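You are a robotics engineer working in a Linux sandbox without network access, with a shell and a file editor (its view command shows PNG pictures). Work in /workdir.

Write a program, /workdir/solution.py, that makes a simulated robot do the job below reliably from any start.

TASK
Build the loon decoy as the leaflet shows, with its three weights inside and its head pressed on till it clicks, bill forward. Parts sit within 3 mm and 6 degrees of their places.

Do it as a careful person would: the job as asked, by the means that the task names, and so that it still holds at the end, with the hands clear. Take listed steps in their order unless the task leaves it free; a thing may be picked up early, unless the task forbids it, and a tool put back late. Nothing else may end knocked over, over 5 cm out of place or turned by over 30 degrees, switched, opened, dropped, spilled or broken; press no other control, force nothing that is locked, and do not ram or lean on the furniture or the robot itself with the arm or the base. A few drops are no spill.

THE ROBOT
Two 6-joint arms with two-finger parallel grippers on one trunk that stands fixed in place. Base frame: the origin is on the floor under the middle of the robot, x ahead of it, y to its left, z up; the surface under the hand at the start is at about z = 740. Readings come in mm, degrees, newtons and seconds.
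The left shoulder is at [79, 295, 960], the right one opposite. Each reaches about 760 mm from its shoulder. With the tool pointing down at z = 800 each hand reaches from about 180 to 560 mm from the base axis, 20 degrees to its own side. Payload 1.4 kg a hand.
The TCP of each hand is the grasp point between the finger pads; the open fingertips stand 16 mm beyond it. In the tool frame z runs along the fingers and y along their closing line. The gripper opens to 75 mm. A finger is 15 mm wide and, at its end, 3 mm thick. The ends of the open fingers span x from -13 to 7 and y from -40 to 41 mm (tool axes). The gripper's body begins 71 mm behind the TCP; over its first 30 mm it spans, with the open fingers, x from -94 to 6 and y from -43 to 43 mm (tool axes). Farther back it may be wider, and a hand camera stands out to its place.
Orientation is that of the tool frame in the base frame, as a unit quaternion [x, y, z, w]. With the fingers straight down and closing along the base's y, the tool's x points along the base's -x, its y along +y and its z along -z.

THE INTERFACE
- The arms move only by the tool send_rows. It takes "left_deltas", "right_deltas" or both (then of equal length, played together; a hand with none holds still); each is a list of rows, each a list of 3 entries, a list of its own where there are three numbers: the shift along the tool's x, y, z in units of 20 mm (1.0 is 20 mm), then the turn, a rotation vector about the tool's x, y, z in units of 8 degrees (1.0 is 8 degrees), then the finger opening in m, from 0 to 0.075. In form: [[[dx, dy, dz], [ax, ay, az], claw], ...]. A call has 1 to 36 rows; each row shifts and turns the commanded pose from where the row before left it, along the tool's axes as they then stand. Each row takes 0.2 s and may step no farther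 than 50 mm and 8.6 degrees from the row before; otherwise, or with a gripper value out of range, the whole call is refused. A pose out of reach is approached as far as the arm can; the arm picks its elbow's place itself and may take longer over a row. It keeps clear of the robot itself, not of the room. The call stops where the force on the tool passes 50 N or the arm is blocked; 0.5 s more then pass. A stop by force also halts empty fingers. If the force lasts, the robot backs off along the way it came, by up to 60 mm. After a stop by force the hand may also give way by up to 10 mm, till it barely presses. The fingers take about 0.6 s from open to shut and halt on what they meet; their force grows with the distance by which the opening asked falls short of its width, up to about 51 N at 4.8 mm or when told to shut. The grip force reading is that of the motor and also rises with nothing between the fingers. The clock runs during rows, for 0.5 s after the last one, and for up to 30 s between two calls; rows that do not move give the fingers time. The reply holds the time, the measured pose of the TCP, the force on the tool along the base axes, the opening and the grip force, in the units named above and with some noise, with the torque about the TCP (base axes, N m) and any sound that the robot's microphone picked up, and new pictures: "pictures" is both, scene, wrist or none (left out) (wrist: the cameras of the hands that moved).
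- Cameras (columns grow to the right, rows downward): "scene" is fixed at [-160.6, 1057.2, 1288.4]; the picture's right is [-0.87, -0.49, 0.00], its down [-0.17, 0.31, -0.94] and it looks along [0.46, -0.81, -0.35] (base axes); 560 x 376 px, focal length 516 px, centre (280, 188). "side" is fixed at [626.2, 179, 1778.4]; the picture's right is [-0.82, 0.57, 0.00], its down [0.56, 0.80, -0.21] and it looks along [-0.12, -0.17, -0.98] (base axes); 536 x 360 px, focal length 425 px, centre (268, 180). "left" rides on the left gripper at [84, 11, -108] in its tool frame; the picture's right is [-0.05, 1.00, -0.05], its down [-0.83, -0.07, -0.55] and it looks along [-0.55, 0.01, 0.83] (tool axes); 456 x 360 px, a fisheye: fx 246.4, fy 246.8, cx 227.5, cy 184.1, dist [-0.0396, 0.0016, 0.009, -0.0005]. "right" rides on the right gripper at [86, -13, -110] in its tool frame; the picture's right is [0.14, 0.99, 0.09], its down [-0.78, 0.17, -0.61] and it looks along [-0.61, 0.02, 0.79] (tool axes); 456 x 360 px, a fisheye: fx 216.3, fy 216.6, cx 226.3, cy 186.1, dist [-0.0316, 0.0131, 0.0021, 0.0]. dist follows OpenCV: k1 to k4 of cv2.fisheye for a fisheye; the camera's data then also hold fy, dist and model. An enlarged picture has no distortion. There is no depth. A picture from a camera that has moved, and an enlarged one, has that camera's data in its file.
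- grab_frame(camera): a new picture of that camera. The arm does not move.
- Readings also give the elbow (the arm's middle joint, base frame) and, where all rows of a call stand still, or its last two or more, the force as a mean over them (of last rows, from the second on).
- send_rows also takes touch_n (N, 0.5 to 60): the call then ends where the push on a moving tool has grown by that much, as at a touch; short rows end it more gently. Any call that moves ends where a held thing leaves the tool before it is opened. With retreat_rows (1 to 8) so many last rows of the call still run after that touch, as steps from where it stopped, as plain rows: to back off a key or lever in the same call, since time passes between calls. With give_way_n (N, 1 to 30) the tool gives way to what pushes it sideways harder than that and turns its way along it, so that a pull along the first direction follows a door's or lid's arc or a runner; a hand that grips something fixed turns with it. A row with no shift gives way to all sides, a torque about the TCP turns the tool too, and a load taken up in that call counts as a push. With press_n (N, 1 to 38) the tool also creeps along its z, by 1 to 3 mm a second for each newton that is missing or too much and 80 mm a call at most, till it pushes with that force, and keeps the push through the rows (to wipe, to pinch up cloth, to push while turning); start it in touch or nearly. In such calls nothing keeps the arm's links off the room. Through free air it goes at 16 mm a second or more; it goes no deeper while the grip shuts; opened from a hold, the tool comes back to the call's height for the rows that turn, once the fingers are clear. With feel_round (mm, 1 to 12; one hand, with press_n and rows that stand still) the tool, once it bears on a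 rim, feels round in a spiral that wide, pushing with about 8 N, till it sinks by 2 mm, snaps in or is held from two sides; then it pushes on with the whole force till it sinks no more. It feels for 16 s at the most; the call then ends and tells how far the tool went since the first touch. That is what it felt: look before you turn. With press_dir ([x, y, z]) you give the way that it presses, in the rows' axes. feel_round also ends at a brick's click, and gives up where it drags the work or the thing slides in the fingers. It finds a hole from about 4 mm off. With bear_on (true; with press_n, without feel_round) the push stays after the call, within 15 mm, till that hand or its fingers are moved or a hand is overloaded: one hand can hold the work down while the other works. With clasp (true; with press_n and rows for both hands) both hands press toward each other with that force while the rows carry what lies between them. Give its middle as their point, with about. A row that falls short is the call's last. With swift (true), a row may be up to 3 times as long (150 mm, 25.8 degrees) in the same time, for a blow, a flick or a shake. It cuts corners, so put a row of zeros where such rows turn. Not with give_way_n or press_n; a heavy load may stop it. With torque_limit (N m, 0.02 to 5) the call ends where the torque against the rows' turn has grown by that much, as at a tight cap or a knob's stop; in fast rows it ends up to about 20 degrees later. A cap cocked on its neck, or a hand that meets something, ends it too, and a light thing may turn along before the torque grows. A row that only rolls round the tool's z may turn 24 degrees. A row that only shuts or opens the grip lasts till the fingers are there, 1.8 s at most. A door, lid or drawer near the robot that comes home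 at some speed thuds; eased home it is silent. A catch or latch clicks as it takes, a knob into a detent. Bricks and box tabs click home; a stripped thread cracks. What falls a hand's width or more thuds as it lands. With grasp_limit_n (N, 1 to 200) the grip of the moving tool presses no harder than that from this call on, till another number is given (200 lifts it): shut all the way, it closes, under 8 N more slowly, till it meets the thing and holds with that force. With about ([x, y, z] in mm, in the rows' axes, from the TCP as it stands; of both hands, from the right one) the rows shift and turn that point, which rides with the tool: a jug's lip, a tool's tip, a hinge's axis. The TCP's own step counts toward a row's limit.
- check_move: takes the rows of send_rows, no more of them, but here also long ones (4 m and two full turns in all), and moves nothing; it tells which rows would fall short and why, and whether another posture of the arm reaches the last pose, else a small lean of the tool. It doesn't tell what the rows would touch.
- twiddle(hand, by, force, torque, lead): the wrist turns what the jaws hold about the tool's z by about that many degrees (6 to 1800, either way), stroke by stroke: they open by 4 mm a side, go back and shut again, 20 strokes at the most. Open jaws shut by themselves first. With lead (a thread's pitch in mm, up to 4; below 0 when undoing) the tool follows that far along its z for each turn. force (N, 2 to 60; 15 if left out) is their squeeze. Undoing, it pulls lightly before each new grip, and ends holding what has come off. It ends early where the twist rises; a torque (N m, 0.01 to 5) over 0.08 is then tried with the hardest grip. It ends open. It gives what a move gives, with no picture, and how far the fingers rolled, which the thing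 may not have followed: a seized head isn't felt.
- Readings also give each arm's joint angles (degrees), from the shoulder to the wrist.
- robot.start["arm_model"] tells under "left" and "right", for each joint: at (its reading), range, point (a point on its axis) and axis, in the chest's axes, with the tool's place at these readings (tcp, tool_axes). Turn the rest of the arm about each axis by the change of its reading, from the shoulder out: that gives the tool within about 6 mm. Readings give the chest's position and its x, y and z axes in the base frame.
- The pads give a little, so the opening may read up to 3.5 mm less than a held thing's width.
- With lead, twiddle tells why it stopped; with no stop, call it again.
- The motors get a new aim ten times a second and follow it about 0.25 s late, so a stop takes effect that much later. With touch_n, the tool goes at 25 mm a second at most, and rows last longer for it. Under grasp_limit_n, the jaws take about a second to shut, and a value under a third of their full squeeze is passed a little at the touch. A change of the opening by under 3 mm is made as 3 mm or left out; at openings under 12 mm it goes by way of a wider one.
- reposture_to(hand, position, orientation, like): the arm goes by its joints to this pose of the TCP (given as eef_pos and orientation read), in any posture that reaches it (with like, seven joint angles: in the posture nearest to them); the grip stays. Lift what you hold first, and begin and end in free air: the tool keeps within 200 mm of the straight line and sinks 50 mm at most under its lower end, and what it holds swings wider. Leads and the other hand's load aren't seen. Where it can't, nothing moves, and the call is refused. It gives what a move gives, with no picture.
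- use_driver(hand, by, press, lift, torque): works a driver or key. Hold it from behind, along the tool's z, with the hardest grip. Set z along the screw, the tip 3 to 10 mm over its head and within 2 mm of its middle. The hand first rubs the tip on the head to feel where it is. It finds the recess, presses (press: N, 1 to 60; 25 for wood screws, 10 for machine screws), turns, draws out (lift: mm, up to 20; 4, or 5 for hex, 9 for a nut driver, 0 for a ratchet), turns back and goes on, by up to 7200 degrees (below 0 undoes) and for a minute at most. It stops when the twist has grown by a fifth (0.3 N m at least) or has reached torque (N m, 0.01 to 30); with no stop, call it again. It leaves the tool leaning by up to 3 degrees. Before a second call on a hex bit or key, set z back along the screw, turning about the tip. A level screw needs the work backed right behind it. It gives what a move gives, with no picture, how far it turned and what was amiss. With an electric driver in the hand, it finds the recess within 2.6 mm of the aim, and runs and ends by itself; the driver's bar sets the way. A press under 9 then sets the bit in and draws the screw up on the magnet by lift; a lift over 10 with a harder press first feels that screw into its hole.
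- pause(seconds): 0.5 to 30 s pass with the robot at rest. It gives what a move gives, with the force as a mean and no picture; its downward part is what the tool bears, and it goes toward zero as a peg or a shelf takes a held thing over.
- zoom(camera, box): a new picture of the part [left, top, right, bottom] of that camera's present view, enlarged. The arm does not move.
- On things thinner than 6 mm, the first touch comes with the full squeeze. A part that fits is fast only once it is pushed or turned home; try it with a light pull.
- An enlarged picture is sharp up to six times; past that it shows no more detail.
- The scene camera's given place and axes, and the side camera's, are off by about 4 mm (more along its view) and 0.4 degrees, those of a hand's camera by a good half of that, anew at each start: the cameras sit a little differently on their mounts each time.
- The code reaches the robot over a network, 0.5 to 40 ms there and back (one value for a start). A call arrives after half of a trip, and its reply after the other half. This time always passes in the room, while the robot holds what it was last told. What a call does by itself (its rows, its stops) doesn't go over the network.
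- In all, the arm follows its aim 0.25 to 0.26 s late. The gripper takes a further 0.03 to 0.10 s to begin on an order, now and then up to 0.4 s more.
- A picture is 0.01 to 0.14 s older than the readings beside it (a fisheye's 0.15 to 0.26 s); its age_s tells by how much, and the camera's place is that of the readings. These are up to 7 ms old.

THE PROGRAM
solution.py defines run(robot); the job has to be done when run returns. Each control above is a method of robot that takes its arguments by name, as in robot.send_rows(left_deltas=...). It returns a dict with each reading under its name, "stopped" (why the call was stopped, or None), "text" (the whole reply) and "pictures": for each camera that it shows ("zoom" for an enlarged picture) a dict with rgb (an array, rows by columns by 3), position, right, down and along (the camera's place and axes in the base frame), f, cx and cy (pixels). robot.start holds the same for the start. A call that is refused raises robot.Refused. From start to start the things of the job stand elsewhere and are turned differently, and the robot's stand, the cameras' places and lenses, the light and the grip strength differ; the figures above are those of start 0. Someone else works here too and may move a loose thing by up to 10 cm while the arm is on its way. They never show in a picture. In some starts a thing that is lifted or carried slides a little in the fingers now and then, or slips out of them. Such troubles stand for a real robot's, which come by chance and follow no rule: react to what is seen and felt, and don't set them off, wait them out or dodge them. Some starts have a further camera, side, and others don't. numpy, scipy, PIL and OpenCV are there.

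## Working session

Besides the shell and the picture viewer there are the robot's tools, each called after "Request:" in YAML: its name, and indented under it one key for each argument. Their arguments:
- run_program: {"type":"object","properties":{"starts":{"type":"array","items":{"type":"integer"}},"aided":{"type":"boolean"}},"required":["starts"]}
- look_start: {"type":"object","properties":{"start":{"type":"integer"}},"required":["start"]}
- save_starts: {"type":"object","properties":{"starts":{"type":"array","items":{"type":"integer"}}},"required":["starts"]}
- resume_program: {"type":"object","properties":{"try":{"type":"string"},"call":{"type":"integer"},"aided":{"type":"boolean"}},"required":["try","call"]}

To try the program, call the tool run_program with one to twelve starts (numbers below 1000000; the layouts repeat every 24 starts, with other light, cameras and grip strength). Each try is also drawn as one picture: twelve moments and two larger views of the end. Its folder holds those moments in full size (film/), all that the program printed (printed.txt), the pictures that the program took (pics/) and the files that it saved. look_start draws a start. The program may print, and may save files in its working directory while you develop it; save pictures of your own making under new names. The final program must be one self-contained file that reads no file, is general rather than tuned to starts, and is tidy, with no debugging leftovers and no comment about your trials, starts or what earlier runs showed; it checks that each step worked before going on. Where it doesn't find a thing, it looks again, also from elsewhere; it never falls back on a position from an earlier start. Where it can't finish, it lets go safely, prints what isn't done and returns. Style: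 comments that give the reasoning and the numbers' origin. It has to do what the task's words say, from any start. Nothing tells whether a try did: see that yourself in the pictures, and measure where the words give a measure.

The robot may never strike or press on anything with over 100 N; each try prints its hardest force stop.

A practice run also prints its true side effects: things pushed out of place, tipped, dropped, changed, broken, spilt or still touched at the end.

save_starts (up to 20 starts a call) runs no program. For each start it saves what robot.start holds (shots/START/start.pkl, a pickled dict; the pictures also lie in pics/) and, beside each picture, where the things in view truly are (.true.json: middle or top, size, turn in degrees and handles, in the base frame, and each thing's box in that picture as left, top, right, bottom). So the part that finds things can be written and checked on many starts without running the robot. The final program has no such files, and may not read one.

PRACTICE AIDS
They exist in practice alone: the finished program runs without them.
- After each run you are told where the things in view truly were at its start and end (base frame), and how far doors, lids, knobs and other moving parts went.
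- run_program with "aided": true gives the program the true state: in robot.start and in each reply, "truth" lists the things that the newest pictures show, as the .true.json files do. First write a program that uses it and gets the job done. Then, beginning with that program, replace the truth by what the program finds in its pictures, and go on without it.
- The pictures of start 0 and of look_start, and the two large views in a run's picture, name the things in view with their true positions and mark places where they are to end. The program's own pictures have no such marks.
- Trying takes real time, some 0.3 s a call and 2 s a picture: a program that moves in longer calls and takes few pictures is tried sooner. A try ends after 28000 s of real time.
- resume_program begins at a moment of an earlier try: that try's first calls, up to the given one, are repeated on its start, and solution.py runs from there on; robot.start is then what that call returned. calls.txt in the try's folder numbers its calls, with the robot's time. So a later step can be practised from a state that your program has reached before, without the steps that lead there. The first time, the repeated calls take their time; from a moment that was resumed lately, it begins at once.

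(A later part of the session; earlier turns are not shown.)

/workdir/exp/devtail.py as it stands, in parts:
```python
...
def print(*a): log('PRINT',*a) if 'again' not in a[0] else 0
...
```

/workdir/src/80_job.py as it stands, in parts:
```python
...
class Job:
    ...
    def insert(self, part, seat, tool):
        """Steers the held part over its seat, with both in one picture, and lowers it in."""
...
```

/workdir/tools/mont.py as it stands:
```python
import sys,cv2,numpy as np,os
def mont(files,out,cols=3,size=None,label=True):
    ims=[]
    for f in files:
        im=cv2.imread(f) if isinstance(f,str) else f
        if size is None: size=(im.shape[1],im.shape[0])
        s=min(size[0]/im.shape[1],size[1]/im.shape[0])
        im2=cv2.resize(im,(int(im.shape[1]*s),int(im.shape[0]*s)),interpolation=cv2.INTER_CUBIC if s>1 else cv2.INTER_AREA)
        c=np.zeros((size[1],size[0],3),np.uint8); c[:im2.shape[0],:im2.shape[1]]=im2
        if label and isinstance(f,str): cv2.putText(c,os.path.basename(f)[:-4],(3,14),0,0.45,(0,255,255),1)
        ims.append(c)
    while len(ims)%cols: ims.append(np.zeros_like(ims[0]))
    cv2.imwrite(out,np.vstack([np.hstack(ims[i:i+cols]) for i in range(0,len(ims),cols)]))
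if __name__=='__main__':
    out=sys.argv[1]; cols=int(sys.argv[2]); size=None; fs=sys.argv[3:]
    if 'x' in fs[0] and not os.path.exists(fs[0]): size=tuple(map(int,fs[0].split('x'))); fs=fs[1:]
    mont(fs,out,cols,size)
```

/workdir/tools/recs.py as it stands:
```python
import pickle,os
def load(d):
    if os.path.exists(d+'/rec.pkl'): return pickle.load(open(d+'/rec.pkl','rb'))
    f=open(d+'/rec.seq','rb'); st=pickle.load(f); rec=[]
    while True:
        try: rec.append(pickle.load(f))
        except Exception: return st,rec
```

Request:
run_program:
  starts: [206,210,212,213,214,215,216,217,218,219]
  aided: true

```text
start 206: the program ran to its end; ended at 723 s after 485 calls; force stops 0; side effects: none; picture: runs/031_start206/film.png
truly, at the start (base frame, mm): decoy hull middle [408.0, 56.0, 783.0], turned 9.0 degrees; decoy wing middle [511.0, 311.0, 756.0], turned -91.0 degrees; decoy wing middle [423.0, 276.0, 756.0], turned -69.0 degrees; ballast weight middle [431.0, -261.0, 757.0], turned -154.0 degrees; ballast weight middle [654.0, 206.0, 757.0], turned -161.0 degrees; ballast weight middle [521.0, -109.0, 757.0], turned 112.0 degrees; decoy back middle [649.0, 402.0, 767.0], turned -85.0 degrees; decoy tail middle [374.0, -170.0, 756.0], turned 136.0 degrees; striped collar middle [549.0, -187.0, 752.0], turned 38.0 degrees; decoy head middle [650.0, -86.0, 757.0], turned 62.0 degrees; reel rung middle [386.0, 466.0, 774.0], turned -128.0 degrees; reel rung middle [425.0, 487.0, 774.0], turned -85.0 degrees; reel rung middle [398.0, 557.0, 774.0], turned -103.0 degrees; reel rung middle [322.0, 599.0, 774.0], turned -87.0 degrees
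truly, at the end (base frame, mm): decoy hull middle [408.0, 56.0, 783.0], turned 9.0 degrees; decoy wing middle [416.0, 97.0, 796.0], turned 10.0 degrees; decoy wing middle [429.0, 20.0, 796.0], turned 9.0 degrees; ballast weight middle [410.0, 57.0, 785.0], turned -174.0 degrees; ballast weight middle [448.0, 62.0, 785.0], turned 149.0 degrees; ballast weight middle [372.0, 50.0, 785.0], turned -131.0 degrees; decoy back middle [410.0, 57.0, 807.0], turned -171.0 degrees; decoy tail middle [518.0, 74.0, 796.0], turned 10.0 degrees; striped collar middle [313.0, 41.0, 792.0], turned -71.0 degrees; decoy head middle [283.0, 35.0, 834.0], turned 9.0 degrees; reel rung middle [322.0, 599.0, 774.0], turned -87.0 degrees; reel rung middle [398.0, 557.0, 774.0], turned -103.0 degrees; reel rung middle [386.0, 466.0, 774.0], turned -128.0 degrees; reel rung middle [425.0, 487.0, 774.0], turned -85.0 degrees; reel wall plate middle [397.0, 708.0, 807.0], turned -78.0 degrees
JUDGE OK [] n9 worst 1.6 snap True done 9

start 210: the program ran to its end; ended at 860 s after 607 calls; force stops 0; side effects: none; picture: runs/031_start210/film.png
truly, at the start (base frame, mm): decoy hull middle [440.0, -49.0, 769.0], turned -168.0 degrees; decoy wing middle [507.0, 207.0, 743.0], turned -101.0 degrees; decoy wing middle [353.0, 252.0, 743.0], turned -116.0 degrees; ballast weight middle [520.0, -223.0, 744.0], turned 67.0 degrees; ballast weight middle [420.0, -216.0, 744.0], turned 137.0 degrees; ballast weight middle [426.0, -165.0, 744.0], turned 89.0 degrees; decoy back middle [627.0, 162.0, 753.0], turned 51.0 degrees; decoy tail middle [650.0, -101.0, 743.0], turned 104.0 degrees; striped collar middle [653.0, 72.0, 739.0], turned -108.0 degrees; decoy head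 middle [524.0, -375.0, 744.0], turned 129.0 degrees; reel rung middle [445.0, 432.0, 761.0], turned -69.0 degrees; reel rung middle [492.0, 448.0, 761.0], turned -85.0 degrees; reel rung middle [437.0, 489.0, 761.0], turned -53.0 degrees
truly, at the end (base frame, mm): decoy hull middle [439.0, -49.0, 769.0], turned -168.0 degrees; decoy wing middle [432.0, -90.0, 783.0], turned -167.0 degrees; decoy wing middle [416.0, -15.0, 783.0], turned -168.0 degrees; ballast weight middle [474.0, -42.0, 772.0], turned -144.0 degrees; ballast weight middle [401.0, -57.0, 772.0], turned -46.0 degrees; ballast weight middle [437.0, -49.0, 772.0], turned -155.0 degrees; decoy back middle [438.0, -50.0, 793.0], turned -168.0 degrees; decoy tail middle [330.0, -73.0, 783.0], turned -169.0 degrees; striped collar middle [532.0, -29.0, 779.0], turned 87.0 degrees; decoy head middle [563.0, -23.0, 822.0], turned -170.0 degrees; reel rung middle [437.0, 489.0, 761.0], turned -53.0 degrees; reel wall plate middle [412.0, 720.0, 794.0], turned -45.0 degrees; reel rung middle [445.0, 432.0, 761.0], turned -69.0 degrees
JUDGE OK [] n9 worst 1.2 snap True done 9

start 212: the program ran to its end; ended at 607 s after 453 calls; force stops 0; side effects: none; picture: runs/031_start212/film.png
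truly, at the start (base frame, mm): decoy hull middle [307.0, -22.0, 772.0], turned -5.0 degrees; decoy wing middle [528.0, 214.0, 745.0], turned -77.0 degrees; decoy wing middle [353.0, 178.0, 745.0], turned -65.0 degrees; ballast weight middle [496.0, -203.0, 747.0], turned -123.0 degrees; ballast weight middle [457.0, -340.0, 747.0], turned 1.0 degrees; ballast weight middle [306.0, -258.0, 747.0], turned -101.0 degrees; decoy back middle [629.0, 55.0, 756.0], turned 82.0 degrees; decoy tail middle [511.0, -60.0, 745.0], turned 49.0 degrees; striped collar middle [257.0, -267.0, 741.0], turned -56.0 degrees; decoy head middle [501.0, -501.0, 746.0], turned -88.0 degrees; reel rung middle [466.0, 322.0, 763.0], turned -65.0 degrees; reel rung middle [396.0, 381.0, 763.0], turned -37.0 degrees
truly, at the end (base frame, mm): decoy hull middle [335.0, -3.0, 772.0], turned -33.0 degrees; decoy wing middle [369.0, 21.0, 785.0], turned -32.0 degrees; decoy wing middle [327.0, -44.0, 785.0], turned -33.0 degrees; ballast weight middle [337.0, -4.0, 775.0], turned -110.0 degrees; ballast weight middle [369.0, -24.0, 775.0], turned -18.0 degrees; ballast weight middle [305.0, 16.0, 775.0], turned 168.0 degrees; decoy back middle [337.0, -4.0, 796.0], turned -33.0 degrees; decoy tail middle [430.0, -64.0, 785.0], turned -33.0 degrees; striped collar middle [256.0, 48.0, 781.0], turned -102.0 degrees; decoy head middle [229.0, 65.0, 824.0], turned -33.0 degrees; reel rung middle [396.0, 381.0, 763.0], turned -37.0 degrees; reel wall plate middle [470.0, 568.0, 796.0], turned -88.0 degrees; reel rung middle [473.0, 408.0, 763.0], turned -114.0 degrees
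JUDGE OK [] n9 worst 1.3 snap True done 9

start 213: the program ran to its end; ended at 794 s after 535 calls; force stops 0; side effects: none; picture: runs/031_start213/film.png
truly, at the start (base frame, mm): decoy hull middle [476.0, -83.0, 773.0], turned -98.0 degrees; decoy wing middle [557.0, 138.0, 747.0], turned -91.0 degrees; decoy wing middle [466.0, 194.0, 747.0], turned -124.0 degrees; ballast weight middle [354.0, -246.0, 748.0], turned 84.0 degrees; ballast weight middle [360.0, -75.0, 748.0], turned 80.0 degrees; ballast weight middle [234.0, -222.0, 748.0], turned 87.0 degrees; decoy back middle [388.0, 142.0, 757.0], turned 87.0 degrees; decoy tail middle [652.0, 53.0, 746.0], turned -118.0 degrees; striped collar middle [478.0, -326.0, 742.0], turned -134.0 degrees; decoy head middle [432.0, -471.0, 747.0], turned -69.0 degrees; reel rung middle [459.0, 338.0, 765.0], turned -128.0 degrees; reel rung middle [552.0, 336.0, 765.0], turned -54.0 degrees; reel rung middle [488.0, 412.0, 765.0], turned -51.0 degrees
truly, at the end (base frame, mm): decoy hull middle [476.0, -84.0, 773.0], turned -98.0 degrees; decoy wing middle [512.0, -104.0, 787.0], turned -98.0 degrees; decoy wing middle [435.0, -93.0, 787.0], turned -98.0 degrees; ballast weight middle [470.0, -123.0, 776.0], turned 89.0 degrees; ballast weight middle [481.0, -48.0, 776.0], turned 71.0 degrees; ballast weight middle [475.0, -86.0, 776.0], turned 139.0 degrees; decoy back middle [477.0, -85.0, 797.0], turned 81.0 degrees; decoy tail middle [459.0, -195.0, 786.0], turned -98.0 degrees; striped collar middle [489.0, 10.0, 782.0], turned -168.0 degrees; decoy head middle [494.0, 41.0, 825.0], turned -98.0 degrees; reel rung middle [488.0, 412.0, 765.0], turned -51.0 degrees; reel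 rung middle [459.0, 338.0, 765.0], turned -128.0 degrees
JUDGE OK [] n9 worst 1.6 snap True done 9

start 214: the program ran to its end; ended at 629 s after 460 calls; force stops 0; side effects: none; picture: runs/031_start214/film.png
truly, at the start (base frame, mm): decoy hull middle [465.0, -32.0, 772.0], turned -102.0 degrees; decoy wing middle [497.0, 266.0, 746.0], turned -82.0 degrees; decoy wing middle [304.0, 207.0, 746.0], turned -104.0 degrees; ballast weight middle [359.0, 82.0, 747.0], turned -110.0 degrees; ballast weight middle [350.0, -85.0, 747.0], turned 77.0 degrees; ballast weight middle [619.0, -123.0, 747.0], turned -40.0 degrees; decoy back middle [586.0, 101.0, 756.0], turned -94.0 degrees; decoy tail middle [619.0, -40.0, 745.0], turned -116.0 degrees; striped collar middle [378.0, -231.0, 741.0], turned -141.0 degrees; decoy head middle [579.0, -298.0, 746.0], turned -129.0 degrees; reel rung middle [440.0, 376.0, 764.0], turned -123.0 degrees; reel rung middle [358.0, 448.0, 764.0], turned -31.0 degrees; reel rung middle [443.0, 450.0, 764.0], turned -34.0 degrees
truly, at the end (base frame, mm): decoy hull middle [465.0, -32.0, 772.0], turned -103.0 degrees; decoy wing middle [499.0, -56.0, 786.0], turned -103.0 degrees; decoy wing middle [423.0, -38.0, 786.0], turned -103.0 degrees; ballast weight middle [473.0, 3.0, 775.0], turned 159.0 degrees; ballast weight middle [464.0, -34.0, 775.0], turned 34.0 degrees; ballast weight middle [455.0, -71.0, 775.0], turned -54.0 degrees; decoy back middle [463.0, -34.0, 796.0], turned -103.0 degrees; decoy tail middle [439.0, -142.0, 785.0], turned -103.0 degrees; striped collar middle [486.0, 61.0, 781.0], turned -66.0 degrees; decoy head middle [493.0, 92.0, 825.0], turned -103.0 degrees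; reel rung middle [358.0, 448.0, 764.0], turned -31.0 degrees; reel rung middle [443.0, 450.0, 764.0], turned -34.0 degrees; reel wall plate middle [440.0, 668.0, 796.0], turned -77.0 degrees; reel rung middle [440.0, 376.0, 764.0], turned -123.0 degrees; reel rung middle [520.0, 492.0, 764.0], turned -60.0 degrees
JUDGE OK [] n9 worst 1.6 snap True done 9

start 215: the program ran to its end; ended at 930 s after 587 calls; force stops 0; side effects: loon head on the floor; picture: runs/031_start215/film.png
truly, at the start (base frame, mm): decoy hull middle [378.0, -51.0, 786.0], turned -92.0 degrees; decoy wing middle [730.0, 198.0, 760.0], turned -96.0 degrees; decoy wing middle [556.0, 221.0, 760.0], turned -78.0 degrees; ballast weight middle [710.0, -158.0, 761.0], turned 100.0 degrees; ballast weight middle [550.0, -409.0, 761.0], turned -32.0 degrees; ballast weight middle [516.0, -281.0, 761.0], turned -29.0 degrees; decoy back middle [530.0, -3.0, 770.0], turned -105.0 degrees; decoy tail middle [661.0, 18.0, 760.0], turned 168.0 degrees; striped collar middle [469.0, -253.0, 756.0], turned 132.0 degrees; decoy head middle [669.0, -345.0, 761.0], turned 134.0 degrees; reel rung middle [488.0, 414.0, 778.0], turned -97.0 degrees; reel rung middle [487.0, 464.0, 778.0], turned -94.0 degrees; reel rung middle [588.0, 452.0, 778.0], turned -67.0 degrees; reel rung middle [642.0, 354.0, 778.0], turned -52.0 degrees; reel knob middle [662.0, 449.0, 758.0], turned -132.0 degrees; reel wall plate middle [622.0, 622.0, 811.0], turned -112.0 degrees
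truly, at the end (base frame, mm): decoy hull middle [378.0, -51.0, 786.0], turned -92.0 degrees; decoy wing middle [417.0, -68.0, 800.0], turned -91.0 degrees; decoy wing middle [339.0, -66.0, 800.0], turned -92.0 degrees; ballast weight middle [379.0, -16.0, 789.0], turned -101.0 degrees; ballast weight middle [378.0, -54.0, 789.0], turned -38.0 degrees; ballast weight middle [377.0, -92.0, 789.0], turned 102.0 degrees; decoy back middle [377.0, -54.0, 810.0], turned -91.0 degrees; decoy tail middle [374.0, -164.0, 800.0], turned -92.0 degrees; striped collar middle [380.0, 44.0, 796.0], turned -34.0 degrees; decoy head middle [288.0, 594.0, 21.0], turned 114.0 degrees; reel rung middle [487.0, 464.0, 778.0], turned -94.0 degrees; reel rung middle [488.0, 414.0, 778.0], turned -97.0 degrees
JUDGE FAIL ['head'] n9 worst 971.2 snap False done 8

start 216: the program ran to its end; ended at 855 s after 595 calls; force stops 0; side effects: none; picture: runs/031_start216/film.png
truly, at the start (base frame, mm): decoy hull middle [494.0, 25.0, 779.0], turned -78.0 degrees; decoy wing middle [532.0, 249.0, 753.0], turned -87.0 degrees; decoy wing middle [456.0, 269.0, 753.0], turned -89.0 degrees; ballast weight middle [661.0, -60.0, 754.0], turned -153.0 degrees; ballast weight middle [394.0, -62.0, 754.0], turned 166.0 degrees; ballast weight middle [437.0, -218.0, 754.0], turned -114.0 degrees; decoy back middle [642.0, 107.0, 763.0], turned 110.0 degrees; decoy tail middle [330.0, 115.0, 753.0], turned -16.0 degrees; striped collar middle [384.0, 23.0, 748.0], turned 132.0 degrees; decoy head middle [650.0, -183.0, 754.0], turned -126.0 degrees; reel rung middle [416.0, 420.0, 771.0], turned -91.0 degrees; reel rung middle [500.0, 391.0, 771.0], turned -50.0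 degrees; reel rung middle [395.0, 483.0, 771.0], turned -94.0 degrees; reel rung middle [514.0, 474.0, 771.0], turned -99.0 degrees; reel knob middle [583.0, 482.0, 751.0], turned -118.0 degrees
truly, at the end (base frame, mm): decoy hull middle [494.0, 25.0, 779.0], turned -78.0 degrees; decoy wing middle [535.0, 18.0, 793.0], turned -78.0 degrees; decoy wing middle [460.0, 1.0, 793.0], turned -78.0 degrees; ballast weight middle [487.0, 60.0, 782.0], turned -43.0 degrees; ballast weight middle [495.0, 22.0, 782.0], turned -96.0 degrees; ballast weight middle [503.0, -15.0, 782.0], turned 179.0 degrees; decoy back middle [494.0, 22.0, 803.0], turned 102.0 degrees; decoy tail middle [518.0, -86.0, 793.0], turned -78.0 degrees; striped collar middle [474.0, 117.0, 788.0], turned -53.0 degrees; decoy head middle [467.0, 148.0, 831.0], turned -77.0 degrees; reel rung middle [395.0, 483.0, 771.0], turned -94.0 degrees; reel rung middle [416.0, 420.0, 771.0], turned -91.0 degrees; reel wall plate middle [487.0, 653.0, 804.0], turned -84.0 degrees
JUDGE OK [] n9 worst 1.7 snap True done 9

start 217: the program ran to its end; ended at 776 s after 521 calls; force stops 0; side effects: none; picture: runs/031_start217/film.png
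truly, at the start (base frame, mm): decoy hull middle [369.0, -114.0, 783.0], turned -141.0 degrees; decoy wing middle [530.0, 161.0, 757.0], turned -86.0 degrees; decoy wing middle [409.0, 121.0, 757.0], turned -99.0 degrees; ballast weight middle [570.0, -338.0, 758.0], turned -172.0 degrees; ballast weight middle [600.0, -277.0, 758.0], turned -68.0 degrees; ballast weight middle [283.0, -308.0, 758.0], turned -86.0 degrees; decoy back middle [615.0, -21.0, 767.0], turned -109.0 degrees; decoy tail middle [581.0, -170.0, 757.0], turned 102.0 degrees; striped collar middle [245.0, -444.0, 753.0], turned 154.0 degrees; decoy head middle [506.0, -439.0, 758.0], turned 0.0 degrees; reel rung middle [432.0, 388.0, 775.0], turned -107.0 degrees; reel rung middle [457.0, 352.0, 775.0], turned -144.0 degrees; reel wall plate middle [507.0, 504.0, 808.0], turned -111.0 degrees; reel rung middle [597.0, 355.0, 775.0], turned -64.0 degrees; reel rung middle [587.0, 244.0, 775.0], turned -110.0 degrees; axle spacer middle [653.0, 450.0, 752.0], turned -111.0 degrees
truly, at the end (base frame, mm): decoy hull middle [370.0, -114.0, 783.0], turned -140.0 degrees; decoy wing middle [382.0, -153.0, 797.0], turned -141.0 degrees; decoy wing middle [332.0, -94.0, 797.0], turned -140.0 degrees; ballast weight middle [339.0, -139.0, 786.0], turned 60.0 degrees; ballast weight middle [397.0, -90.0, 786.0], turned 92.0 degrees; ballast weight middle [368.0, -115.0, 786.0], turned -90.0 degrees; decoy back middle [367.0, -114.0, 807.0], turned -140.0 degrees; decoy tail middle [283.0, -185.0, 797.0], turned -141.0 degrees; striped collar middle [443.0, -54.0, 793.0], turned 1.0 degrees; decoy head middle [467.0, -34.0, 835.0], turned -141.0 degrees; reel rung middle [432.0, 388.0, 775.0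], turned -107.0 degrees; reel rung middle [457.0, 352.0, 775.0], turned -144.0 degrees; reel wall plate middle [507.0, 504.0, 808.0], turned -111.0 degrees
JUDGE OK [] n9 worst 2.0 snap True done 9

start 218: the program ran to its end; ended at 819 s after 590 calls; force stops 0; side effects: none; picture: runs/031_start218/film.png
truly, at the start (base frame, mm): decoy hull middle [506.0, -66.0, 770.0], turned -71.0 degrees; decoy wing middle [487.0, 207.0, 744.0], turned -81.0 degrees; decoy wing middle [346.0, 190.0, 744.0], turned -109.0 degrees; ballast weight middle [334.0, -357.0, 745.0], turned 9.0 degrees; ballast weight middle [316.0, -90.0, 745.0], turned 4.0 degrees; ballast weight middle [642.0, -205.0, 745.0], turned -109.0 degrees; decoy back middle [591.0, 188.0, 754.0], turned 125.0 degrees; decoy tail middle [623.0, -12.0, 744.0], turned -114.0 degrees; striped collar middle [344.0, -182.0, 740.0], turned -23.0 degrees; decoy head middle [580.0, -402.0, 745.0], turned 149.0 degrees; reel rung middle [371.0, 360.0, 762.0], turned -80.0 degrees; reel rung middle [432.0, 365.0, 762.0], turned -31.0 degrees; reel rung middle [377.0, 481.0, 762.0], turned -98.0 degrees; reel knob middle [549.0, 399.0, 742.0], turned -46.0 degrees; reel rung middle [523.0, 451.0, 762.0], turned -103.0 degrees
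truly, at the end (base frame, mm): decoy hull middle [507.0, -66.0, 770.0], turned -72.0 degrees; decoy wing middle [549.0, -68.0, 784.0], turned -72.0 degrees; decoy wing middle [475.0, -93.0, 784.0], turned -72.0 degrees; ballast weight middle [519.0, -104.0, 773.0], turned -79.0 degrees; ballast weight middle [507.0, -68.0, 773.0], turned -120.0 degrees; decoy back middle [508.0, -68.0, 794.0], turned 108.0 degrees; decoy tail middle [542.0, -174.0, 784.0], turned -72.0 degrees; striped collar middle [477.0, 24.0, 780.0], turned -4.0 degrees; decoy head middle [467.0, 54.0, 822.0], turned -72.0 degrees; reel rung middle [371.0, 360.0, 762.0], turned -80.0 degrees; reel wall plate middle [441.0, 602.0, 795.0], turned -76.0 degrees; reel rung middle [432.0, 365.0, 762.0], turned -31.0 degrees
JUDGE OK [] n9 worst 1.5 snap True done 9

start 219: the program ran to its end; ended at 793 s after 560 calls; force stops 0; side effects: none; picture: runs/031_start219/film.png
truly, at the start (base frame, mm): decoy hull middle [507.0, -28.0, 775.0], turned -76.0 degrees; decoy wing middle [506.0, 272.0, 748.0], turned -81.0 degrees; decoy wing middle [344.0, 127.0, 748.0], turned -68.0 degrees; ballast weight middle [327.0, -53.0, 750.0], turned -71.0 degrees; ballast weight middle [389.0, -337.0, 750.0], turned -48.0 degrees; ballast weight middle [419.0, -265.0, 750.0], turned -39.0 degrees; decoy back middle [567.0, 332.0, 759.0], turned -92.0 degrees; decoy tail middle [647.0, 45.0, 748.0], turned -122.0 degrees; striped collar middle [405.0, -131.0, 744.0], turned 30.0 degrees; decoy head middle [520.0, -294.0, 749.0], turned 44.0 degrees; reel rung middle [426.0, 365.0, 766.0], turned -130.0 degrees; reel rung middle [362.0, 410.0, 766.0], turned -140.0 degrees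; reel rung middle [415.0, 417.0, 766.0], turned -114.0 degrees; reel rung middle [443.0, 456.0, 766.0], turned -104.0 degrees; reel knob middle [528.0, 463.0, 746.0], turned -92.0 degrees
truly, at the end (base frame, mm): decoy hull middle [507.0, -28.0, 775.0], turned -76.0 degrees; decoy wing middle [549.0, -34.0, 788.0], turned -76.0 degrees; decoy wing middle [473.0, -53.0, 788.0], turned -77.0 degrees; ballast weight middle [499.0, 7.0, 778.0], turned -74.0 degrees; ballast weight middle [508.0, -30.0, 778.0], turned -18.0 degrees; ballast weight middle [516.0, -67.0, 778.0], turned -54.0 degrees; decoy back middle [507.0, -31.0, 799.0], turned 104.0 degrees; decoy tail middle [534.0, -138.0, 788.0], turned -76.0 degrees; striped collar middle [485.0, 64.0, 784.0], turned -90.0 degrees; decoy head middle [477.0, 95.0, 827.0], turned -75.0 degrees; reel rung middle [362.0, 410.0, 766.0], turned -140.0 degrees; reel rung middle [415.0, 417.0, 766.0], turned -114.0 degrees; reel wall plate middle [431.0, 609.0, 799.0], turned -113.0 degrees; reel rung middle [443.0, 456.0, 766.0], turned -104.0 degrees; reel rung middle [426.0, 365.0, 766.0], turned -130.0 degrees; pegged disc middle [376.0, 824.0, 751.0], turned -84.0 degrees
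JUDGE OK [] n9 worst 1.2 snap True done 9
```

```bash
cd /workdir && python3 tools/sum.py 031; awk '/ADVANCE head/{f=1} f' runs/031_start215/log.txt | grep -v "^      k" | head -50 | cut -c1-200
```

```text
031/206 wi:PI+ wi:PI+ we:PI+ we:PI+ we:PI+ ta:PDPI+ ba:SLPI+ co:PI+ he:SLPDPDPI- | hy0/1 | OK 1.6
031/210 wi:PDPI+ wi:PI!LPI+ we:PI+ we:PI+ we:PI+ ta:SLPI+ ba:PDPI+ co:PDPI+ he:PDP!LPDPI+ | hy-2/1 | OK 1.2
      wing- slipped  [c134]; head slipped  [c524]
031/212 wi:PI+ wi:PI+ we:PI+ we:PI+ we:PI+ ta:PI+ ba:PDPI+ co:PI+ he:TPDPI- | hy0/1 | OK 1.3
031/213 wi:PDPI+ wi:PI+ we:PI+ we:P!LPI+ we:PI+ ta:SLP!LPDPI+ ba:PI+ co:PI+ he:PDPI+ | hy0/0 | OK 1.6
      weight isn't where it was [c219]; tail isn't where it was [c322]
031/214 wi:PDPI+ wi:PI+ we:PI+ we:PI+ we:PI+ ta:PI+ ba:PI+ co:PI+ he:PDPI+ | hy0/1 | OK 1.6
031/215 wi:SLSLPI+ wi:PI+ we:PDPI+ we:PI+ we:PI+ ta:SLPDPI+ ba:PI+ co:PI+ he:PDPDP!LLLLLLLLLLLLLLLLL! | hy-154/88 | FAIL ['head'] n9 worst 971.2 snap False done 8
      head isn't where it was [c493]; STUCK head is nowhere to be seen [c581]
031/216 wi:PI+ wi:PI+ we:PDPI+ we:PI+ we:PI+ ta:PI+ ba:PI+ co:PI+ he:PDPDP!LSLPDPDPI+ | hy1/0 | OK 1.7
      head isn't where it was [c461]
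031/217 wi:PDPI+ wi:PI+ we:PI+ we:PI+ we:PI+ ta:PI+ ba:PDPI+ co:P!LPI+ he:PBLPDPB!LPDPI+ | hy-1/1 | OK 2.0
      collar isn't where it was [c337]; head isn't properly in  [c439]
031/218 wi:PI+ wi:PI+ we:PI+ we:PI+ we:PI+ ta:SLP!LPI+ ba:PI+ co:PI+ he:PDP!LPDPDPI- | hy0/0 | OK 1.5
      tail slipped  [c332]; head slipped  [c492]
031/219 wi:PI+ wi:PI+ we:PI+ we:PI+ we:PI+ ta:SLPDP!LPI+ ba:PI+ co:PI+ he:PDPDPI+ | hy1/0 | OK 1.2
      tail isn't where it was [c336]
ADVANCE head [c438 cpu86]
  pick right [ 620. -345.  766.] yaw 134 tilt 88 | tool [ 624. -341.  775.] yaw 43 tilt 32 roll 1 pad [ 0.  0. 11.] slack 33 [c438 cpu91]
    reach True [ 1.2 -0.2 -0.3] F [-4.8, 0.5, 0.7]
    width 37.3
  set_down [293. 148. 767.] yaw 168 tilt 88 | tool [294. 154. 777.] yaw 75 tilt 33 [c457 cpu92]
    reach True [0.5 0.7 2.2] in hull [-192.9  -89.1   21.2] F [-0.7, -1.5, 4.1]
ADVANCE head [c462 cpu92]
  pick left [293. 149. 767.] yaw 168 tilt 88 | tool [297. 166. 774.] yaw -102 tilt 48 roll -0 pad [ 0.  0. 11.] slack 26 [c462 cpu97]
    reach True [-0.1  0.5  0.5] F [-1.4, 0.5, 1.0]
    width 37.4
  set_down [362. 151. 749.] yaw 0 tilt 5 | tool [363. 156. 765.] yaw 77 tilt 35 [c482 cpu98]
    reach True [0.3 0.8 1.6] in hull [-197.3  -19.5    2.3] F [-0.5, 0.3, 0.0]
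ADVANCE head [c488 cpu98]
  pick left [361. 148. 747.] yaw 0 tilt 0 | tool [361. 148. 773.] yaw 0 tilt 0 roll 0 pad [ 0.  0. 16.] slack 51 [c488 cpu98]
    LOSE head
  SETBACK the head isn't where it was [c493 cpu100]
    ! heard: thud
ADVANCE head [c494 cpu100]
  look_over [361.2 148.4 746.6] 340 0 True [c494 cpu100]
    ! heard: thud, thud, thud
  look_over [361.2 148.4 746.6] 400 90 True [c498 cpu103]
  look_over [361.2 148.4 746.6] 330 -90 True [c502 cpu106]
  look_over (400, -50) 350 -70 True [c507 cpu109]
  look_over (610, -80) 350 -70 True [c514 cpu111]
  look_over (600, -380) 350 -70 True [c519 cpu115]
  look_over (340, -380) 350 -70 True [c524 cpu118]
  look_over (610, 230) 350 -70 True [c529 cpu121]
  look_over (450, 400) 350 -70 True [c536 cpu123]
  look_over (340, 230) 350 -70 True [c541 cpu127]
  look_over (400, -50) 330 70 True [c545 cpu129]
  look_over (610, -80) 330 70 True [c549 cpu132]
  look_over (600, -380) 330 70 True [c553 cpu135]
  look_over (340, -380) 330 70 True [c561 cpu138]
  look_over (610, 230) 330 70 True [c565 cpu141]
  look_over (450, 400) 330 70 True [c572 cpu143]
  look_over (340, 230) 330 70 True [c577 cpu146]
STUCK the head is nowhere to be seen [c581 cpu149]
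PRINT Not finished: the head is nowhere to be seen. Still to fit: head.
TRUTH wing [16 40 40] 1/0; wing [ 16 -38  40] 0/0; weig [-35   0  28] -9/0; weig [ 3  0 28] 54/0; weig [41  0 28] -166/0; back [ 3 -1 40] 1/0; tail [113   0  40] 0/0; coll [-95  -1  40] 58/0; head [-6
JUDGE FAIL ['head'] n9 worst 971.2 snap False done 8
END done 8 [c585 cpu149] pics 155
```

```bash
cd /workdir && cat src/50_arm.py; cat tools/slips.py
```

```text
# ---------------------------------------------------------------------------
# What is known: one Kalman filter holds the arms' errors, the table's height and the places of
# the things. Every look at a thing that lies flat on the table thus also calibrates the arm.
# ---------------------------------------------------------------------------
class Estimate:
    def __init__(self):
        self.x, self.covariance = np.zeros(0), np.zeros((0, 0))

    def add(self, values, sigmas):
        """Takes on new unknowns and returns their slots."""
        slots = len(self.x) + np.arange(len(sigmas))
        self.x = np.pad(self.x, (0, len(slots)))
        self.covariance = np.pad(self.covariance, (0, len(slots)))
        self.reset(slots, values, sigmas)
        return slots

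    def reset(self, slots, values, sigmas):
        self.x[slots] = values
        self.covariance[slots] = self.covariance[:, slots] = 0
        self.covariance[slots, slots] = np.square(sigmas)

    def fade(self, slots, kept, sigmas):
        """Keeps only a share of what is known of errors that change by themselves."""
        self.x[slots] *= kept
        self.covariance[slots] *= kept
        self.covariance[:, slots] *= kept
        self.covariance[slots, slots] += (1 - kept ** 2) * np.square(sigmas)

    def slopes(self, predict, slots, pivot):
        """How the pose that predict() gives changes with each unknown."""
        mean, H = predict(), np.zeros((6, len(self.x)))
        for slot in slots:
            self.x[slot] += 0.01
            H[:, slot] = step_between(mean, predict(), pivot) / 0.01
            self.x[slot] -= 0.01
        return H

    def update(self, H, prior, step, weight):
        """Takes in a fit that ended a step away from its prior, with the picture's weight."""
        link = self.covariance @ H.T
        self.x += link @ np.linalg.solve(prior, step)
        self.covariance -= link @ weight @ inv(np.eye(6) + prior @ weight) @ link.T
        self.covariance = (self.covariance + self.covariance.T) / 2


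class Setback(Exception):
    """A step didn't work; it can be tried again after a new look."""


# How much an arm's errors change with its posture: six joints (degrees) and a shift (mm).
PLAY = [0.15, 0.15, 0.25, 0.5, 0.5, 0.5, 0.8, 0.8, 0.8]


class Arm:
    """One arm with its hand. It takes true poses and turns them into what its motors read."""

    def __init__(self, robot, side, estimate):
        self.robot, self.side, self.estimate = robot, side, estimate
        self.chain = Chain(robot.start, side)
        # Unknown are the joints' offsets and the hand's shift, their play, and the camera's shift.
        self.slots = estimate.add(0, [0.7, 0.7, 1.2, 3, 2, 2, 3, 3, 5] + PLAY + [2.5, 2.5, 3])
        self.clicked = False
        self.read(robot.start)
        self.opening, self.last_look = 75.0, self.joints
        self.mount = inv(self.reading) @ View(robot.start["pictures"][side]).pose

    def read(self, reply):
        self.reply = reply
        self.reading = pose(Rotation.from_quat(reply[self.side + "_orientation"]).as_matrix(),
                            reply[self.side + "_eef_pos"])
        self.joints = self.chain.inverse(self.reading)[0]
        self.width = reply[self.side + "_grip_width"]
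        self.force = np.array(reply[self.side + "_wrist_force"])
        self.clicked |= bool(re.search("heard:.*(snap|click)", reply["text"]))

    def errors(self):
        """The joints' offsets, and a shift that leaves the hand's first place nearly as read."""
        offsets, moved = np.split(self.estimate.x[self.slots[:18]].reshape(2, 9).sum(0), [6])
        swung = self.chain.forward(self.chain.at + offsets) - self.chain.home
        return offsets, moved - swung[:3, 3]

    def pose_at(self, joints):
        offsets, moved = self.errors()
        return shift(moved) @ self.chain.forward(joints + offsets)

    @property
    def pose(self):
        return self.pose_at(self.joints)

    @property
    def camera(self):
        """The camera's pose in the tool's frame."""
        return shift(self.estimate.x[self.slots[18:]]) @ self.mount

    def solve(self, T):
        """The joint readings that give true tool poses T, and their slack."""
        offsets, moved = self.errors()
        joints, stretch = self.chain.inverse(shift(-moved) @ T)
        return joints - offsets, self.chain.slack(joints - offsets, stretch)

    def follow(self, path, rest=0, **options):
        """Goes through a list of joint readings, then rests some rows. True unless it was stopped.

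        Rows add to the commanded pose and the path starts at the measured one, so each move also
        makes up for the way by which the soft joints had fallen short.
        """
        poses = self.chain.forward(np.vstack([self.joints, *path]))
        rows = []
        for step in inv(poses[:-1]) @ poses[1:]:
            swing = rotvec(step[:3, :3])
            count = int(max(norm(step[:3, 3]) / 45, np.degrees(norm(swing)) / 8)) + 1
            rows += [[(step[:3, 3] @ rot(swing * k / count) / count / 20).tolist(),
                      (np.degrees(swing) / count / 8).tolist()] for k in range(count)]
        rows = [row + [self.opening / 1000] for row in rows + [[[0, 0, 0], [0, 0, 0]]] * rest]
        for first in range(0, len(rows), 36):
            self.read(self.robot.send_rows(**{self.side + "_deltas": rows[first:first + 36]},
                                           **options))
            if self.reply["stopped"]:
                return False
        return True

    def move(self, T, pace=20, rest=0, **options):
        """Goes straight to T, at pace mm a row."""
        step = step_between(self.pose, T, np.zeros(3))
        count = int(max(norm(step[:3]), 200 * norm(step[3:])) / pace) + 1
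        line = between(self.pose, T, np.arange(1, count + 1) / count)
        return self.follow(self.solve(line)[0], rest, **options)

    def settle(self, T, mm=0.7):
        """Closes in on T. The joints stick and then jump, so corrections are made only in part."""
        for share in (1, 0.7, 0.7, 0.6, 0.6, 0.5, 0.5):
            if norm((T - self.pose)[:3, 3]) < mm:
                break
            if not self.move(between(self.pose, T, share)):
                raise Setback("the arm was stopped: " + self.reply["stopped"])

    def grip(self, opening):
        """Sets the opening. The fingers may start 0.5 s late, and then need 0.6 s."""
        self.opening = float(np.clip(opening, 0, 75))
        self.follow([], rest=3)

    def look(self):
        """A picture from the hand, after a rest because the pictures lag behind the readings."""
        self.follow([], rest=1, pictures="wrist")
        kept = 0.97 * np.exp(-norm(self.joints - self.last_look) / 60)
        self.estimate.fade(self.slots[9:18], kept, PLAY)
        self.last_look = self.joints
        return View(self.reply["pictures"][self.side])

    def zoom(self, view, points):
        """An enlarged picture of these points of the camera's frame."""
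        uv = np.clip(view.project(points), 0, view.size)
        half = np.maximum(np.ptp(uv, axis=0) / 2 + 12, 30)
        middle = (uv.min(0) + uv.max(0)) / 2
        area = np.clip([middle - half, middle + half], 0, view.size).ravel()
        return View(self.robot.zoom(camera=self.side, box=area.tolist())["pictures"]["zoom"])


# where dropped parts came to rest
import pickle,glob,sys,numpy as np
for d in sorted(sum((glob.glob('/workdir/runs/'+a) for a in sys.argv[1:]),[])):
    try: st,rec=__import__('recs').load(d)
    except: continue
    rec=[(i,r,t) for i,(n,r,t) in enumerate(rec) if n!='zoom']
    for s in ('left','right'):
        g=None
        for j,(i,r,t) in enumerate(rec):
            hold=r[s+'_grasp_force']>12 and r[s+'_grip_width']>15
            if hold and g is None and t: g=(r,min(t,key=lambda x:np.linalg.norm(np.subtract(x['centre'],r[s+'_eef_pos']))))
            if not hold:
                if g and r[s+'_grip_width']<15:
                    x=g[1]; rest=[y['centre'] for _,_,tt in rec[:j-3] for y in tt or [] if y['name']==x['name']]
                    L=[y for _,_,tt in rec[j+3:j+40] for y in tt or [] if y['name']==x['name'] and min(np.linalg.norm(np.subtract(y['centre'],c)) for c in rest)>2]
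                    y=L[min(3,len(L)-1)] if L else None
                    print(d[-11:],i+1,x['name'].split()[-1],y and (np.subtract(y['centre'],x['centre']),'tilt',y['tilt']))
                g=None
```

```bash
cd /workdir && python3 - <<'E'
import sys; sys.path.insert(0,'tools')
import recs, numpy as np
st,rec=recs.load('runs/031_start215')
for i in range(480,500):
    n,r,t=rec[i]
    h=[(x['centre'],x.get('yaw'),x.get('tilt')) for x in t or [] if 'head' in x['name']]
    print(i+1,n,r['time_s'],r['left_eef_pos'],r['left_grip_width'],r['left_wrist_force'],h,[l for l in r['text'].split('\n') if 'heard' in l])
E
awk '/c488/{f=1} f' runs/031_start215/log.txt | head -16 | cut -c1-160; sed -n 481,500p runs/031_start215/calls.txt | cut -c1-200
```

```text
481 send_rows 707.9 [364.6, 152.2, 828.7] 37.3 [-1.5, -0.2, 0.1] [([331.0, 143.0, 847.0], 0.0, 6)] []
482 send_rows 708.6 [364.6, 152.2, 828.7] 37.3 [0.1, -0.3, 1.2] [([331.0, 143.0, 847.0], 0.0, 6)] []
483 send_rows 709.8 [364.1, 151.7, 783.6] 37.3 [1.8, 0.0, -0.8] [([331.0, 144.0, 801.0], 1.0, 6)] []
484 send_rows 711.3 [365.1, 152.6, 765.0] 37.3 [-0.5, 0.3, 0.0] [([332.0, 144.0, 783.0], 1.0, 6)] []
485 send_rows 712.6 [365.1, 152.5, 764.8] 61.3 [-1.3, 0.1, 0.3] [([343.0, 140.0, 782.0], 2.0, 6)] []
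486 send_rows 713.8 [365.1, 152.5, 764.8] 61.3 [0.0, 0.6, 1.9] [([343.0, 140.0, 782.0], 2.0, 6)] []
487 send_rows 715.3 [372.6, 188.6, 777.8] 61.3 [-0.1, -0.5, -0.7] [([351.0, 175.0, 795.0], 2.0, 6)] []
488 send_rows 717.2 [372.2, 188.8, 833.2] 61.3 [1.2, -0.9, -1.2] [([351.0, 175.0, 850.0], 3.0, 6)] []
489 send_rows 718.3 [371.2, 188.7, 865.0] 64.3 [2.5, 0.3, -1.5] [([351.0, 175.0, 882.0], 3.0, 6)] []
490 send_rows 721.2 [363.0, 142.0, 868.6] 64.3 [1.9, -0.6, -1.2] [([339.0, 161.0, 869.0], -77.0, 41)] []
491 send_rows 722.2 [364.1, 142.4, 841.1] 64.3 [-2.0, 0.6, 0.2] [([340.0, 161.0, 842.0], -77.0, 41)] []
492 send_rows 722.9 [364.1, 142.5, 841.1] 64.3 [-0.2, 0.0, 0.8] [([339.0, 161.0, 842.0], -77.0, 41)] []
ADVANCE head [c488 cpu98]
  pick left [361. 148. 747.] yaw 0 tilt 0 | tool [361. 148. 773.] yaw 0 tilt 0 roll 0 pad [ 0.  0. 16.] slack 51 [c488 cpu98]
      k131 tips mm8 sup 0.72 sh 1.00 sur 0.9 [-0.5  0.   0.1] [-0.1 -0.1  0.1]
      k131 hull mm0 sup 0.76 sh 0.84 sur 1.2 [ 0.2 -0.6 -0.6] [-0.6 -0.2  0.1]
      k131 hull mm25 sup 0.76 sh 0.84 sur 1.2 [ 0.2 -0.6 -0.6] [-0.6 -0.2  0.1]
      k131 hull mm25L sup 0.76 sh 0.84 sur 1.0 [ 0.2 -0.5 -0.6] [-0.6 -0.2  0.1]
      k131 head mm0 sup 0.06 sh 1.00 sur 0.7 [ 3.6 -0.7 -0.1] [ 0.  -0.   0.8]
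      k131 head mm25 sup 0.04 sh 1.00 sur 3.5 [  1.7 -21.5  -0. ] [ 0.  -0.1  5.9]
      k131 head mm25L sup 0.07 sh 0.90 sur 2.8 [ 18.7 -27.2  -0.1] [  0.   -0.  -16.6]
      k132 head mm0 sup 0.07 sh 1.00 sur 0.9 [4.2 0.  0.4] [ 0.  -0.   0.8]
      k132 head mm15 sup 0.10 sh 1.00 sur 2.7 [8.6 3.2 0.3] [0.  0.  9.5]
      k132 head mm15L sup 0.09 sh 1.00 sur 1.2 [8.9 1.3 0.2] [ 0.   0.1 12.5]
    LOSE head
  SETBACK the head isn't where it was [c493 cpu100]
    ! heard: thud
ADVANCE head [c494 cpu100]
481 707.9 s send_rows
482 708.6 s send_rows
483 709.8 s send_rows
484 711.3 s send_rows
485 712.6 s send_rows
486 713.8 s send_rows
487 715.3 s send_rows
488 717.2 s send_rows
489 718.3 s send_rows
490 721.2 s send_rows
491 722.2 s send_rows
492 722.9 s send_rows
493 723.7 s zoom
494 725.3 s send_rows
495 728.1 s send_rows
496 728.8 s send_rows
497 730.3 s send_rows
498 731.1 s send_rows
499 736.8 s send_rows
500 737.6 s send_rowsTraceback (most recent call last):
  File "<stdin>", line 7, in <module>
KeyError: 'time_s'
```

```bash
cd /workdir && python3 tools/mont.py v/a215.jpg 2 700x552 runs/031_start215/k129.jpg runs/031_start215/k130.jpg runs/031_start215/k131.jpg runs/031_start215/k133.jpg; grep -n -A22 '"head"' src/20_shapes.py | head -60
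```

```text
158:    "tail": make_tail(), "head": make_head(),
159-    "weight": Shape([Solid(lathe([(8.5, 0), (11, 2.5), (11, 24.3), (8.5, 27)]), STEEL)],
160-                    [Rim(circle(8.5, 27), STEEL), Rim(circle(8.5, 0), STEEL, -Z)]),
161-    "collar": Shape([Solid(lathe([(22.6, 0), (22.6, 16)], n=36), STEEL)],
162-                    [Rim(circle(22.6, 16, n=36), PALE), Rim(circle(6.45, 16), SHADED)]),
163-    "dowel": Shape([Solid(lathe([(9.5, 0), (9.5, 48)]), DARK),
164-                    Solid(lathe([(4.5, 48), (4.5, 60)], n=12), PALE, np.inf)], tolerance=0.8),
165-}
166-
167-
168-# The room that is left round a dowel.
169-BERTH = Shape([Solid(lathe([(18, 0), (18, 68)], n=12), DARK)])
170-# The robot's own stand in the base frame, with 8 mm to spare.
171-STAND = Shape([Solid(box((-200, 168), (-443, 443), (700, 868)), DARK)])
172-
173-# Sections of the finger on the tool's +y side, from its tip: z, x from, x to, y from, y to.
174-FINGER = ((14.6, -3.9, 6.9, 0, 2.3), (1, -15.8, 7, 0, 4.3), (-23.6, -37.7, 7.5, 1.35, 9.9),
175-          (-52, -58, 9.8, 2, 25), (-62, -94, 9.8, 2, 27))
176-
177-
178-@functools.lru_cache(None)
179-def fingers(opening):
180-    """Both fingers in the tool's frame. Only their lower halves are known well enough to trace."""
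```

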